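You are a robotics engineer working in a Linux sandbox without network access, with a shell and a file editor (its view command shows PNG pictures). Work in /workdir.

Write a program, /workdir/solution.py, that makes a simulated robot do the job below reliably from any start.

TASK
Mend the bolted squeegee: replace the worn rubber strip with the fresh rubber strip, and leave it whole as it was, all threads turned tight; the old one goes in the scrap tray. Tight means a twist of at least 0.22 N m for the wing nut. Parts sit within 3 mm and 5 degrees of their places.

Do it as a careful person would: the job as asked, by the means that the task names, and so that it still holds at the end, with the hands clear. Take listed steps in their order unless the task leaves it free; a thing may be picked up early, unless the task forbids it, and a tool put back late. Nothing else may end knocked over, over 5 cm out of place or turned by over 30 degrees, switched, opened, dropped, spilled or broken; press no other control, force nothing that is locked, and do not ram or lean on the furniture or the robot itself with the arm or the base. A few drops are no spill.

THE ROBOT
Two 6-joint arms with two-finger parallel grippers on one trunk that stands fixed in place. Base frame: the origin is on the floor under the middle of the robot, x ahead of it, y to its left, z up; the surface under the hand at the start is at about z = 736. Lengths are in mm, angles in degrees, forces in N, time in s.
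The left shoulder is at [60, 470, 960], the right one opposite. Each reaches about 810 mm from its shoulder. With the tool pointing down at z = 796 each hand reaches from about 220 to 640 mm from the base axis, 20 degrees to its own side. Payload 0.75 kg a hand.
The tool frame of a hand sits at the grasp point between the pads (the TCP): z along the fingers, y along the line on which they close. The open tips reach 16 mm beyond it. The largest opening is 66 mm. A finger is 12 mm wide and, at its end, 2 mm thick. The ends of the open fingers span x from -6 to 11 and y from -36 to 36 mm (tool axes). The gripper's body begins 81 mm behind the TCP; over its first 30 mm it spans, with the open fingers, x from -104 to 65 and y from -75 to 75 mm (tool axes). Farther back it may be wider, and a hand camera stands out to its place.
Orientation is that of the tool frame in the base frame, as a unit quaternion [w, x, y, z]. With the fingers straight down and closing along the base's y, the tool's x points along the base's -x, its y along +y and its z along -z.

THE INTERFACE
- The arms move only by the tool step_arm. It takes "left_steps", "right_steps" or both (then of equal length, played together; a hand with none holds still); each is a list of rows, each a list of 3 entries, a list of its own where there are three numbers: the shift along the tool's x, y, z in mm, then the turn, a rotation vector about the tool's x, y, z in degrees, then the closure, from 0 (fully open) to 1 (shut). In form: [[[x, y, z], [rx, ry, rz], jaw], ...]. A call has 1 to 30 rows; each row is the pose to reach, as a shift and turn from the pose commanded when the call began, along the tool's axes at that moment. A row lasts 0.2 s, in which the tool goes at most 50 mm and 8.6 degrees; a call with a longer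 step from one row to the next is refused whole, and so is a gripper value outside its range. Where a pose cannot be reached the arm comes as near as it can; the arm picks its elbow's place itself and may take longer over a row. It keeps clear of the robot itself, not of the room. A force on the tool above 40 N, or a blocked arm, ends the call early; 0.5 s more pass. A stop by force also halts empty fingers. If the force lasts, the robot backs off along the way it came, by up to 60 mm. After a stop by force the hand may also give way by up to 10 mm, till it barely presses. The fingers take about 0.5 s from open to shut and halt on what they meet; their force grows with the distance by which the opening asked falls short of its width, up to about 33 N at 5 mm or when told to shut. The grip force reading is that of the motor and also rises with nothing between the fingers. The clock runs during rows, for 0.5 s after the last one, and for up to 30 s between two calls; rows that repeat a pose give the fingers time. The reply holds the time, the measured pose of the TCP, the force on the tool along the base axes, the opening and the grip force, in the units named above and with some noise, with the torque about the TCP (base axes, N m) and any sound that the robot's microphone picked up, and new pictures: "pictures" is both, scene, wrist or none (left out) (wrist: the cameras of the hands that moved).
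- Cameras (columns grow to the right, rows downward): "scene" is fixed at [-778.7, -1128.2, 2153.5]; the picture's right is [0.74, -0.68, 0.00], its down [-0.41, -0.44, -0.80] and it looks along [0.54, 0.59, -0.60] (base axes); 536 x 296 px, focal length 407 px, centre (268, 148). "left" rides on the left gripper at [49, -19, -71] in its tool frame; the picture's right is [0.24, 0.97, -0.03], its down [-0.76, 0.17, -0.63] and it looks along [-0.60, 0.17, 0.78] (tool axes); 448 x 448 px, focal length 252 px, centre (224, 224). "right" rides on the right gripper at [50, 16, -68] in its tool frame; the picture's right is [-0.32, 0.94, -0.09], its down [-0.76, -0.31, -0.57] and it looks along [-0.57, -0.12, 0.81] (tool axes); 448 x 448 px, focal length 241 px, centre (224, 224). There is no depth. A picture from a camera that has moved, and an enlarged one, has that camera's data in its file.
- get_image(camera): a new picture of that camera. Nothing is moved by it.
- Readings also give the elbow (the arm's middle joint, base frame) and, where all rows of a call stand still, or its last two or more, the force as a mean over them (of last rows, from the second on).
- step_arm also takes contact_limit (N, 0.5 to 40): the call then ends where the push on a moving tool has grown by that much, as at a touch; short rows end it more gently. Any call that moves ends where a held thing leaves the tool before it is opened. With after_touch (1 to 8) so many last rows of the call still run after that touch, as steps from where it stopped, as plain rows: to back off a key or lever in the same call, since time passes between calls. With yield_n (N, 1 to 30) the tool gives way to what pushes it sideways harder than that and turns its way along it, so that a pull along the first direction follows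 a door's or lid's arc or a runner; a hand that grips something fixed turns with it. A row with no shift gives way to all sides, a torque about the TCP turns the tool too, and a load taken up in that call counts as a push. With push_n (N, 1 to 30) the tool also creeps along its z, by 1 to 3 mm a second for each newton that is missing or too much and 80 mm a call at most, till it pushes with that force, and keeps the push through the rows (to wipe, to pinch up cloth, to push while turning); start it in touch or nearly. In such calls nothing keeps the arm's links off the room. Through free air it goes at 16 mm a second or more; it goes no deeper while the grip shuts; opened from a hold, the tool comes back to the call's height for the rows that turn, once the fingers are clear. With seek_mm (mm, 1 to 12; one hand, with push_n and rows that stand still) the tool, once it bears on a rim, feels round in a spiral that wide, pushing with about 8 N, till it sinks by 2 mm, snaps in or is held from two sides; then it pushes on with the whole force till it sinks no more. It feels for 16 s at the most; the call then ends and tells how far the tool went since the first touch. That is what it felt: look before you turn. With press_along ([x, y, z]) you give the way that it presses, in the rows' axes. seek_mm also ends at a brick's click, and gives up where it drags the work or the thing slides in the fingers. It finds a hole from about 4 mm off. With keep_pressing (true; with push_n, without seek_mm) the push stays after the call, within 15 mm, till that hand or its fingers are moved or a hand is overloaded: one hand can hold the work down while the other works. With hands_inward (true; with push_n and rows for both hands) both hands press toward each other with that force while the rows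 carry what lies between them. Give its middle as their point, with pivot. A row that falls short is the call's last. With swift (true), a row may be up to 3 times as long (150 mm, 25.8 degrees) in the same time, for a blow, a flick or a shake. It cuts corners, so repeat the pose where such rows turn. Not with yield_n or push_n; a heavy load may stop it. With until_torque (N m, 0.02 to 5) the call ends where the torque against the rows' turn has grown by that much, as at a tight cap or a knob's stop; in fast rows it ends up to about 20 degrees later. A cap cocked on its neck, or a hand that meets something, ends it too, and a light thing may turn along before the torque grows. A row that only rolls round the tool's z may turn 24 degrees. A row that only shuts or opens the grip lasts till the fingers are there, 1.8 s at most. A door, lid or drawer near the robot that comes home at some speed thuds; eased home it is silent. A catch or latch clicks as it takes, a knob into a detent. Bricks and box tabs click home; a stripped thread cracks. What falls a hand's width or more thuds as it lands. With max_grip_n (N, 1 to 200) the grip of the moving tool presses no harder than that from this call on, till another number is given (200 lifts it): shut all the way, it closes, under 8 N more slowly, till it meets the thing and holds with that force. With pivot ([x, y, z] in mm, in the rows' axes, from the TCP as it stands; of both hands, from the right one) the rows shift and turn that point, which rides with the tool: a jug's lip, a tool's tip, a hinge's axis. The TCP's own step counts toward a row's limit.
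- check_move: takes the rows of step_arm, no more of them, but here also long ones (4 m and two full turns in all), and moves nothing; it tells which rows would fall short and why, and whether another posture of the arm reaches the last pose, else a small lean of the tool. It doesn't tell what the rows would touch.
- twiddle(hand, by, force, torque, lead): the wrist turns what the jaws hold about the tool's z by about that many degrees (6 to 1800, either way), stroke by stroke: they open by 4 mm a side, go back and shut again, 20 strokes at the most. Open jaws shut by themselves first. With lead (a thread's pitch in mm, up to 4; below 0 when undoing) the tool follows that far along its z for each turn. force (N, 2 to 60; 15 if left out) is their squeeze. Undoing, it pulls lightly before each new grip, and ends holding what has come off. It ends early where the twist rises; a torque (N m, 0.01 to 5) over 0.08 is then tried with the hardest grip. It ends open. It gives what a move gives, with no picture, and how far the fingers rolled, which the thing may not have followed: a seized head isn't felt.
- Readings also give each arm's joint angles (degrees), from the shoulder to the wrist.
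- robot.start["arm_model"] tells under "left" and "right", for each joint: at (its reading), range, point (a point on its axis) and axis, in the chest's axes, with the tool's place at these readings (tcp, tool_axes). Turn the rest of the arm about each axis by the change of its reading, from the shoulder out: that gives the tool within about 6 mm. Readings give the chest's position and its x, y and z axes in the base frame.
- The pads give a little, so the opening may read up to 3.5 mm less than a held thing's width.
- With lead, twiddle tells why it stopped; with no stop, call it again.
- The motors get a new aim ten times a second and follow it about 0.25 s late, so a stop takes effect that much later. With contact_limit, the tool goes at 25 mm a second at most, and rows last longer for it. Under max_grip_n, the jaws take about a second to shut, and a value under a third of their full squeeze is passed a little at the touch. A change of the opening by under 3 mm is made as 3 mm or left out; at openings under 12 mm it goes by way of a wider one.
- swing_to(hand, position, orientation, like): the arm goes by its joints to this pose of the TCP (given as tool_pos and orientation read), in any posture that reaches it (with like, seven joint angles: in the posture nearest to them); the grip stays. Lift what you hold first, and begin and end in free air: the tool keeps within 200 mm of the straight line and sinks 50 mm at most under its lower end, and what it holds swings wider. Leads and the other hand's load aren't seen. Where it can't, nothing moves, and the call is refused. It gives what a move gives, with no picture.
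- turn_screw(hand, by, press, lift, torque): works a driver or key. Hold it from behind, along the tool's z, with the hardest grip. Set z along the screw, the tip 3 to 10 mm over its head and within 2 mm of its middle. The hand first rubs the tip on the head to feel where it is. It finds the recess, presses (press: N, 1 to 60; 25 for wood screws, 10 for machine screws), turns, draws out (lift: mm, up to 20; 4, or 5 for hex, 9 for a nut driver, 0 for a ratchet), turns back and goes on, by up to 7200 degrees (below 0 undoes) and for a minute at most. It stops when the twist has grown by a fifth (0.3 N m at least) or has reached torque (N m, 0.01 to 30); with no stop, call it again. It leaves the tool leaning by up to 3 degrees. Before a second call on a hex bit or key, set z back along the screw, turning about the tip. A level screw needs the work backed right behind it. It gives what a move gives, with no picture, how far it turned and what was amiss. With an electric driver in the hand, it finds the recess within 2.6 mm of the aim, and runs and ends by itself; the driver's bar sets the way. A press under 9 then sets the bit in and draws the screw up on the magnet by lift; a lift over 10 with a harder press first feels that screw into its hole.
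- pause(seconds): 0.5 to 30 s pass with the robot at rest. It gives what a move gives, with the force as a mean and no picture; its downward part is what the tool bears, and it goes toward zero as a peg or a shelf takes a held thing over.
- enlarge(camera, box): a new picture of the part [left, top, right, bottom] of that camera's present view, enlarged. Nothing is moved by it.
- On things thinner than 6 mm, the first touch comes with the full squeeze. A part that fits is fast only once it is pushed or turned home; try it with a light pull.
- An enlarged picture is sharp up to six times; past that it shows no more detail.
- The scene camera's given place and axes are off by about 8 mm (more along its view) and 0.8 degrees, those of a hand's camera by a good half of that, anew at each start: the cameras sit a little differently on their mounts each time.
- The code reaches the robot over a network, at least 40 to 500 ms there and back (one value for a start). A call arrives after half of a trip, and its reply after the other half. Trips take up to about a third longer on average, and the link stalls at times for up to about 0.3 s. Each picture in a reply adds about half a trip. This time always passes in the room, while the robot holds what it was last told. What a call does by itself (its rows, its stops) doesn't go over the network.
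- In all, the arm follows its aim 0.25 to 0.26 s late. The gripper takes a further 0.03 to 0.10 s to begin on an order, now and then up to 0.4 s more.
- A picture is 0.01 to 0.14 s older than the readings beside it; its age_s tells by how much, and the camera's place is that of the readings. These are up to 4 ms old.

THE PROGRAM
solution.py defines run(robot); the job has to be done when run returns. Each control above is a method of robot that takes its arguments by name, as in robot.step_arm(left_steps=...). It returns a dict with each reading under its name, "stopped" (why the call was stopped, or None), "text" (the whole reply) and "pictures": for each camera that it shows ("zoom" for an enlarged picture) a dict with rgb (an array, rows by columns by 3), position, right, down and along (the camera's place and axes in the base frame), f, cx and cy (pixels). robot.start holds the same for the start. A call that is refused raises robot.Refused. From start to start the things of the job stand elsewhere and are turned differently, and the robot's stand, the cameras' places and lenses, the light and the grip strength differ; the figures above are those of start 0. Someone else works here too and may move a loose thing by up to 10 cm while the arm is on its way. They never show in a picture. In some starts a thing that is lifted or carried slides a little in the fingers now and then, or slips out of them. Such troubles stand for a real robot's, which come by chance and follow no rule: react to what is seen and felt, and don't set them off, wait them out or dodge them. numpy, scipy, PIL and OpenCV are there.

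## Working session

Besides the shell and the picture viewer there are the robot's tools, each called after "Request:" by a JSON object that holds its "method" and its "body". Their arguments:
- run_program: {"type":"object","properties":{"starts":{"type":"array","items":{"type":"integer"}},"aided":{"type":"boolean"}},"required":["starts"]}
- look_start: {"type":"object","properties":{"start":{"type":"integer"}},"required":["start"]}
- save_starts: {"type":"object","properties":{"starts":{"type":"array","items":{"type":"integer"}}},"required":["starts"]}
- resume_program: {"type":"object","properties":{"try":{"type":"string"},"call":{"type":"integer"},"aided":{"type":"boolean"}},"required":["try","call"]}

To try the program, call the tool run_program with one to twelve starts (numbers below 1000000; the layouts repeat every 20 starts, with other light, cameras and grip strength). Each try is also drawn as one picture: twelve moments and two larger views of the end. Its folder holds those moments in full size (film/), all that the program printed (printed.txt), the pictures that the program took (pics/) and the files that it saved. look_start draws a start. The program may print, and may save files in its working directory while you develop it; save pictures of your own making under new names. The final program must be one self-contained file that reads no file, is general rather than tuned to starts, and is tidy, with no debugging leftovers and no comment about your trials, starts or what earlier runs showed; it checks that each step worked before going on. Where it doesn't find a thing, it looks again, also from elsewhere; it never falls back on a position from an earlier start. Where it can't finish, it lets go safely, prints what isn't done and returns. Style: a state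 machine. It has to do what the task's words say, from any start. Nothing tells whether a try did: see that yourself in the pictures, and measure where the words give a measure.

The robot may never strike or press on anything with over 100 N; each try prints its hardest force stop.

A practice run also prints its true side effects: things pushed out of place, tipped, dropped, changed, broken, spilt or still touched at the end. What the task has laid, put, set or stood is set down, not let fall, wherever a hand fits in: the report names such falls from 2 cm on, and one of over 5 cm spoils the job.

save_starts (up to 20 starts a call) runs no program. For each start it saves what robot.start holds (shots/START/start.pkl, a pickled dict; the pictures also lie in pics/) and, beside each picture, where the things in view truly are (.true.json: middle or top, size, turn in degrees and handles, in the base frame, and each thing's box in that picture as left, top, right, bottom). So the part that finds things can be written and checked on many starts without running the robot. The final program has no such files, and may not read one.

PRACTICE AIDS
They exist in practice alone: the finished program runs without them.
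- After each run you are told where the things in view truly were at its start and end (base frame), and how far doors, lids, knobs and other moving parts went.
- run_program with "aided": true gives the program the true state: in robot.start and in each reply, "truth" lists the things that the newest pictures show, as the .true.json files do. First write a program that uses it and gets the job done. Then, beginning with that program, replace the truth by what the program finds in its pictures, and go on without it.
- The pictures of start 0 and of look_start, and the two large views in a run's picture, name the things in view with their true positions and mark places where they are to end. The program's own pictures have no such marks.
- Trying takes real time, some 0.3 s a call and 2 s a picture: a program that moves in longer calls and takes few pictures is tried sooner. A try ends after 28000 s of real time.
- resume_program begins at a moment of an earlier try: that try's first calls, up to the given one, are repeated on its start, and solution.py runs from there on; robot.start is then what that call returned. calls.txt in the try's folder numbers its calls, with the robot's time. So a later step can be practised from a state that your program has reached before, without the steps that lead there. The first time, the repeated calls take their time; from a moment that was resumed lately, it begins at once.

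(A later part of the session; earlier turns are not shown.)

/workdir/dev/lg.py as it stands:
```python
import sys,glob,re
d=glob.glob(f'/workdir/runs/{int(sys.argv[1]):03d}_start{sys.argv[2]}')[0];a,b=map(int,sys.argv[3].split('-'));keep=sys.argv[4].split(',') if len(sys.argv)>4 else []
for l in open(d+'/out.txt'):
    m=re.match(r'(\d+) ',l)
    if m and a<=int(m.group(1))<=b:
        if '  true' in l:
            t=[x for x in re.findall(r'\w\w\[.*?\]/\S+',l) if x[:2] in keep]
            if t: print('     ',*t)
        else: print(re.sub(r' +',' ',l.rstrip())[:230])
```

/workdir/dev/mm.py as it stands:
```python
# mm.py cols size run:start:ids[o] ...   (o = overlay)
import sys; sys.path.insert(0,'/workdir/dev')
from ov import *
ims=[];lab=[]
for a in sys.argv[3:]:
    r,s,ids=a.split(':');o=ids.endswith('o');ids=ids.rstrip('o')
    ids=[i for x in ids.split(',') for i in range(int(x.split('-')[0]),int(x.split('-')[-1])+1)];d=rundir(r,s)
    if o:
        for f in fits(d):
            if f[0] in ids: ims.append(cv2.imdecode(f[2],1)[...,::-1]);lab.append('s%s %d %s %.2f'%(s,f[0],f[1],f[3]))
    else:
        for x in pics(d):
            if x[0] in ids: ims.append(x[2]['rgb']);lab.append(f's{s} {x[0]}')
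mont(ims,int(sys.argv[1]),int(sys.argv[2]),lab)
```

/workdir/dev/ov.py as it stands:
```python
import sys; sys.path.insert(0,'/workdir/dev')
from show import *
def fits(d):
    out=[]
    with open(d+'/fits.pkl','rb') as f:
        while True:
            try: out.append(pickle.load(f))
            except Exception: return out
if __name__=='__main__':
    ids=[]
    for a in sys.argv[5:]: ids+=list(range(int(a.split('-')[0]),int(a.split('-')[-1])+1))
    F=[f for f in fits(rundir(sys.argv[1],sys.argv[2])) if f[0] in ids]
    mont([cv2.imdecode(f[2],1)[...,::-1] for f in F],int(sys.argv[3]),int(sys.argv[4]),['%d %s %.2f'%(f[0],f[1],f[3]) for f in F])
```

```bash
cd /workdir; grep CAL runs/061_start2[02]6/out.txt; python3 dev/lg.py 61 206 492-567 bo,wo | cut -c1-130 | grep -v "r move\|grip 5"; echo; python3 dev/lg.py 61 226 450-459 bo,cl | cut -c1-130;  python3 dev/lg.py 61 226 500-531 bo,wo | cut -c1-130 | grep -v move
```

```text
runs/061_start206/out.txt:CAL [-0.   0.2  0.3  0.3  1.5  4.5] 0.933 left over 0.98
runs/061_start206/out.txt:CAL [ 0.  -0.1 -0.5  2.6 -0.   2.4] 1.041 left over 2.38
runs/061_start226/out.txt:CAL [-0.   0.1  0.2  0.3  1.7  3.8] 0.929 left over 0.75
runs/061_start226/out.txt:CAL [ 0.   0.1 -0.6  2.1 -1.1  2.4] 1.041 left over 1.76
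      bo[417, 96, 750]/-144/0 wo[394, 128, 747]/-144/0
492 SEE clamp bar 0.81 [465.6 327.3 767.3] h 177.6 d [-0.4 0.3 -0.9 -0.1 0.5 0.1] loc [ 4.8 -0.1 19.6]
493 l move [467.7 321.9 773.9] err [ 1.3 -0.9 0.1 -0.2 -0.4 0.1] q5 -75
494 l move [467.7 321.9 763.4] err [ 0.8 -0.9 -2.2 -0.1 -0.2 -0.1] q5 -75
495 l grip 32 33.0
496 l move [468.4 322. 793. ] err [-1.7 0.2 0.8 0. 0.1 0. ] q5 -75
      bo[417, 96, 750]/-144/0 wo[394, 128, 747]/-144/0
497 SEE clamp bar 0.93 [468.1 327.5 745.6] h 177.7 d [ 0.8 -0.3 -0.6 0.2 -0. 0.2]
497 === STATE pick worn strip
498 l move [470. 321.8 825.8] err [-0. -0.5 -0.3 0.1 0.2 -0.1] q5 -76
499 l move [411.9 147.4 825.8] err [-2.1 0.6 -0.7 0.1 0.1 0.2] q5 74
500 l move [411.9 147.4 786.5] err [ 1.1 -2. -0.2 0.1 0.1 0.2] q5 74
      bo[417, 96, 750]/-144/0 wo[394, 128, 747]/-144/0
501 SEE squeegee 0.84 [391.7 118.5 726.6] h -54.0 d [-0.2 -0.4 0.1 0.1 -0.2 -0.1]
502 l move [411.8 146.9 776.6] err [-0.3 0.1 -0.2 -0. -0. 0.1] q5 74
503 l move [411.8 146.9 756.6] err [ 1.6 -1.7 -0.3 -0.1 -0. -0.1] q5 74
      bo[417, 96, 750]/-144/0 wo[394, 128, 747]/-144/0
504 SEE squeegee 0.82 [391.8 118.7 727. ] h -54.0 d [ 0. 0.2 0.4 0.1 -0.1 -0. ]
509 l settle 5 [ 0.6 -0. -0.3 0.3 0.1 -0.1]
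510 l grip 0 44.2
512 l move [412.6 147.5 766.9] err [-1.2 0.7 -1.6 0.2 0. -0.4] q5 70
      bo[419, 95, 750]/-143/0 wo[395, 127, 758]/-144/4
513 SEE squeegee 0.47 FAIL [393.8 117.1 727.7] h -52.8 d [ 2. -1.6 0.7 0.1 -0. 1.2]
513 SEE squeegee 0.47 FAIL [393.8 117.1 727.7] h -52.8 d [ 2. -1.6 0.7 0.1 -0. 1.2]
514 l move [412.6 147.5 760.9] err [ 0.5 -1.5 1.3 -0. 0.1 0.5] q5 69
516 l move [412.6 147.5 766.9] err [-1.1 1.5 -0.8 0.1 -0.1 -0.5] q5 70
      bo[419, 95, 750]/-143/0 wo[395, 126, 758]/-144/4
517 SEE squeegee 0.58 FAIL [393.8 116.2 727.6] h -52.7 d [ 2. -2.5 0.6 0.1 -0. 1.3]
517 SEE squeegee 0.58 [393.8 116.2 727.6] h -52.7 d [ 2. -2.5 0.6 0.1 -0. 1.3]
517 droop [0, 0]
518 l move [412.6 147.5 772.9] err [ 1.6 -1.4 0.8 -0.3 -0.4 -0.1] q5 70
      bo[416, 98, 750]/-144/0 wo[393, 129, 762]/-144/4
519 SEE squeegee 0.21 FAIL [394. 116.3 727.5] h -54.2 d [ 0.3 0.2 -0.1 -0. 0. -1.5]
519 SEE squeegee 0.21 FAIL [394. 116.3 727.5] h -54.2 d [ 0.3 0.2 -0.1 -0. 0. -1.5]
520 l move [412.6 147.5 763.9] err [-1.6 1.2 0.4 0.2 0.2 -0.1] q5 70
522 l move [412.6 147.5 769.9] err [ 1.9 -2. 2. -0.5 -0.4 -0.4] q5 70
      bo[416, 98, 750]/-143/0 wo[392, 130, 758]/-144/4
523 SEE squeegee 0.24 FAIL [394.2 115.4 727.2] h -52.5 d [ 0.4 -0.8 -0.3 -0. 0.1 0.1]
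523 SEE squeegee 0.38 FAIL [398.4 116.4 727.1] h -16.6 d [ 2.7 -2.7 -0.4 0. 0.1 1.1]
524 l move [412.6 147.5 760.9] err [-0.9 0.5 -1. 0.1 0.1 0.6] q5 69
525 l move [412.6 147.5 766.9] err [ 2.4 -2.4 0.8 -0.2 -0.4 0.3] q5 69
      bo[414, 99, 750]/-145/0 wo[391, 131, 756]/-144/4
526 SEE squeegee 0.34 FAIL [393.1 117. 727.7] h -53.9 d [-0.7 0.8 0.1 -0. -0. -1.2]
526 SEE squeegee 0.63 [389. 121.2 728. ] h -54.2 d [ 0.7 -2.1 0.5 0.1 -0.1 -1.5]
526 droop [0, 0]
528 l move [412.6 147.5 772.9] err [-1.4 0.8 -1.9 0.2 0.1 0.5] q5 69
      bo[418, 96, 750]/-145/0 wo[395, 127, 765]/-145/3
529 SEE squeegee 0.37 FAIL [391.1 119.7 728. ] h -55.8 d [ 2.1 -1.5 0. 0. 0. -1.6]
529 SEE squeegee 0.37 FAIL [391.1 119.7 728. ] h -55.8 d [ 2.1 -1.5 0. 0. 0. -1.6]
530 l move [412.6 147.5 763.9] err [ 0.6 -1.1 0.6 -0.1 -0.1 0.3] q5 69
531 l move [411.6 146.8 757.3] err [ 0.3 -1.2 -0. -0.1 -0.2 -0.5] q5 74
531 !!! SETBACK pick the worn strip binds on the studs
531 === STATE recover worn strip
533 r grip 66 66.0
537 l move [411. 148.2 825.8] err [ 0.6 -0. 0.3 -0. -0.1 -0.1] q5 74
538 l move [391.8 118.7 965.8] err [-2.2 1.5 0.1 0.1 0.2 0. ] q5 38
      bo[416, 98, 750]/-144/0 wo[393, 129, 747]/-144/0
539 SEE squeegee 0.84 [392.9 119.5 724.5] h -53.2 d [-1.5 -1.7 -1.3 0.5 -0.4 -3.2]
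539 SEE squeegee 0.84 [392.9 119.5 724.5] h -53.2 d [ 0. 0. -0. 0. -0. -0.]
540 l move [392.9 119.4 810.7] err [ 0.8 -1.7 0.4 -0.1 -0.2 0.2] q5 42
      bo[416, 98, 750]/-144/0 wo[393, 129, 747]/-144/0
541 SEE squeegee 0.84 [392.3 120. 725.7] h -53.3 d [-0.7 0.5 1.2 0.3 -0.1 -0.1]
541 === STATE pick worn strip
542 l move [392. 121.1 825.8] err [-0.5 -0.8 0.7 -0.1 -0.1 0. ] q5 41
543 l move [412. 148.6 825.8] err [ 0.1 0.4 0.7 -0.2 0.1 0.1] q5 75
544 l move [412. 148.6 785.7] err [ 1.3 -0.7 2.1 -0.1 0.1 0.1] q5 75
      bo[416, 98, 750]/-144/0 wo[393, 129, 747]/-144/0
545 SEE squeegee 0.86 [392.1 119.2 726.2] h -53.4 d [-0.2 -0.9 0.4 0.3 -0.1 -0.1]
546 l move [411.8 147.7 776.2] err [-0.4 -0. -0.1 -0.3 -0.1 -0.1] q5 75
547 l move [411.8 147.7 756.2] err [ 0.9 -1.1 0.4 -0.1 0. -0.1] q5 75
      bo[416, 98, 750]/-144/0 wo[393, 129, 747]/-144/0
548 SEE squeegee 0.84 [391.3 119.5 726.3] h -53.4 d [-0.7 0.4 0.2 0.1 -0.3 0. ]
549 l settle 1 [ 0.4 -0.2 0.4 0.2 -0.2 0. ]
550 l grip 0 44.2
552 l move [411.5 149.7 765.9] err [-0.4 0.5 -0.1 0.1 0. -0.2] q5 70
      bo[418, 98, 750]/-143/0 wo[394, 129, 757]/-143/4
553 SEE squeegee 0.53 FAIL [392.2 119.5 727.5] h -52.0 d [ 0.8 -0. 1.2 0.1 -0.1 1.4]
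553 SEE squeegee 0.53 FAIL [392.2 119.5 727.5] h -52.0 d [ 0.8 -0. 1.2 0.1 -0.1 1.4]
554 l move [411.5 149.7 759.9] err [ 0.7 -0.8 0.4 -0. -0.3 -0.1] q5 70
556 l move [411.5 149.7 765.9] err [-1.7 1.3 -1.6 0.2 0.2 0.6] q5 70
      bo[418, 98, 750]/-144/0 wo[395, 129, 758]/-144/3
557 SEE squeegee 0.42 FAIL [392.9 119.7 727. ] h -53.3 d [ 1.5 0.1 0.7 0. -0. 0.1]
557 SEE squeegee 0.42 FAIL [392.9 119.7 727. ] h -53.3 d [ 1.5 0.1 0.7 0. -0. 0.1]
558 l move [411.5 149.7 759.9] err [ 0.2 -0.3 0.1 -0.1 -0. 0.3] q5 70
560 l move [411.5 149.7 765.9] err [ 1.1 -0. 0.1 -0.2 -0.2 -0.7] q5 71
      bo[417, 99, 750]/-142/0 wo[392, 130, 757]/-143/4
561 SEE squeegee 0.47 FAIL [390.9 119.8 727.6] h -51.9 d [-0.4 0.3 1.2 0.1 -0.1 1.6]
561 SEE squeegee 0.47 FAIL [390.9 119.8 727.6] h -51.9 d [-0.4 0.3 1.2 0.1 -0.1 1.6]
562 l move [411.5 149.7 759.9] err [ 0.7 0.1 0.5 0. -0. 0.1] q5 70
564 l move [411.5 149.7 765.9] err [-1.1 0.4 -0.2 0.1 0. 0.3] q5 70
      bo[417, 99, 750]/-144/0 wo[394, 130, 757]/-144/4
565 SEE squeegee 0.47 FAIL [392.1 120.3 727.4] h -53.1 d [ 0.8 0.8 1.1 0. -0.1 0.3]
565 SEE squeegee 0.47 FAIL [392.1 120.3 727.4] h -53.1 d [ 0.8 0.8 1.1 0. -0.1 0.3]
566 l move [411.5 149.7 759.9] err [ 0.5 -0.9 1. -0. -0. -0.6] q5 71
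567 l move [410.6 148.9 756.2] err [-0.4 -1.7 0.3 -0.2 0. -0.1] q5 74
567 !!! SETBACK pick the worn strip binds on the studs
567 === STATE recover worn strip

450 l move [385.6 129.1 787. ] err [ 0.9 0.3 0.2 0. -0. 0.2] q5 80
451 l move [385.6 129.1 767. ] err [ 1.2 -0.9 0.7 -0.4 -0.3 -0.1] q5 80
      bo[409, 104, 750]/-142/0 cl[391, 126, 755]/-142/0
452 SEE squeegee 0.86 [381.7 126.4 728.7] h -52.2 d [-0.3 0.2 -0.2 -0.1 -0.3 -0.1]
453 l settle 1 [ 0.3 0.6 -0.1 -0.1 -0.2 0.1]
454 l grip 0 21.8
456 l move [384.9 128.9 794.6] err [ 0.5 -0.9 4.1 -0.5 -0.3 0.4] q5 80
      bo[407, 107, 759]/-142/2 cl[390, 128, 765]/-142/2
457 SEE squeegee 0.86 [380. 128.6 737.8] h -52.0 d [-1.7 2.2 9.1 -0.2 -0. 0.1]
458 l move [384.9 128.9 775.6] err [ 0.3 -1.1 -4.5 -0.2 -0.1 -0.5] q5 81
459 l move [384.9 128.9 767. ] err [ -2.1 1.2 -12.3 0.4 0.5 0.2] q5 80
459 !!! SETBACK pick the clamp bar binds on the studs
459 === STATE recover clamp bar
      bo[411, 103, 750]/-141/0 wo[386, 133, 747]/-141/0
501 SEE squeegee 0.87 [383.9 124.1 728.4] h -51.8 d [ 0.1 -0. -0.3 0.1 -0.1 -0.1]
505 l settle 4 [ 0.6 -0.3 -0.3 -0.1 -0.4 0. ]
506 l grip 0 44.2
      bo[412, 102, 750]/-141/0 wo[387, 132, 757]/-141/4
509 SEE squeegee 0.55 FAIL [384.4 122.9 729.5] h -51.1 d [ 0.5 -1.1 1.1 0.1 -0.1 0.8]
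509 SEE squeegee 0.55 [384.4 122.9 729.5] h -51.1 d [ 0.5 -1.1 1.1 0.1 -0.1 0.8]
509 droop [0, 0]
      bo[409, 104, 750]/-141/0 wo[384, 135, 761]/-141/4
511 SEE squeegee 0.47 FAIL [382. 125.2 728.6] h -51.0 d [-2.4 2.2 -0.9 0.1 0. 0.1]
511 SEE squeegee 0.61 [381.8 126.6 729.1] h -52.3 d [-2.6 3.7 -0.5 -0. 0.1 -1.2]
511 droop [0, 0]
      bo[412, 102, 750]/-141/0 wo[387, 133, 770]/-141/3
514 SEE squeegee 0.58 FAIL [384.1 123.8 730.3] h -50.8 d [ 2.3 -2.8 1.3 -0.1 -0. 1.5]
514 SEE squeegee 0.58 [384.1 123.8 730.3] h -50.8 d [ 2.3 -2.8 1.3 -0.1 -0. 1.5]
      bo[410, 102, 750]/-142/0 wo[386, 132, 767]/-141/4
518 SEE squeegee 0.58 FAIL [383.2 124.4 729.5] h -52.1 d [ 1.4 -2.3 0.4 -0. -0. 0.2]
518 SEE squeegee 0.58 [383.2 124.4 729.5] h -52.1 d [ 1.4 -2.3 0.4 -0. -0. 0.2]
      bo[408, 104, 750]/-142/0 wo[385, 135, 762]/-142/4
522 SEE squeegee 0.55 FAIL [382.6 126.7 728.5] h -52.5 d [ 0.8 0.1 -0.6 -0. 0. -0.2]
522 SEE squeegee 0.55 [382.6 126.7 728.5] h -52.5 d [ 0.8 0.1 -0.6 -0. 0. -0.2]
522 droop [0, 0]
      bo[412, 103, 750]/-140/0 wo[387, 133, 769]/-141/3
525 SEE squeegee 0.50 FAIL [384.4 124.1 729.4] h -50.6 d [ 1.8 -2.5 1. -0.1 0. 1.9]
525 SEE squeegee 0.50 FAIL [384.4 124.1 729.4] h -50.6 d [ 1.8 -2.5 1. -0.1 0. 1.9]
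      bo[411, 102, 750]/-142/0 wo[387, 132, 768]/-141/3
529 SEE squeegee 0.53 FAIL [384.5 124.2 729.5] h -52.5 d [ 1.9 -2.5 1. -0. -0. 0.1]
529 SEE squeegee 0.53 FAIL [384.5 124.2 729.5] h -52.5 d [ 1.9 -2.5 1. -0. -0. 0.1]
531 !!! SETBACK pick the worn strip binds on the studs
531 === STATE recover worn strip
```

```bash
cd /workdir; python3 dev/mm.py 4 480 61:206:504,513,519,553o 61:226:525o
```

```text
(no output)
```

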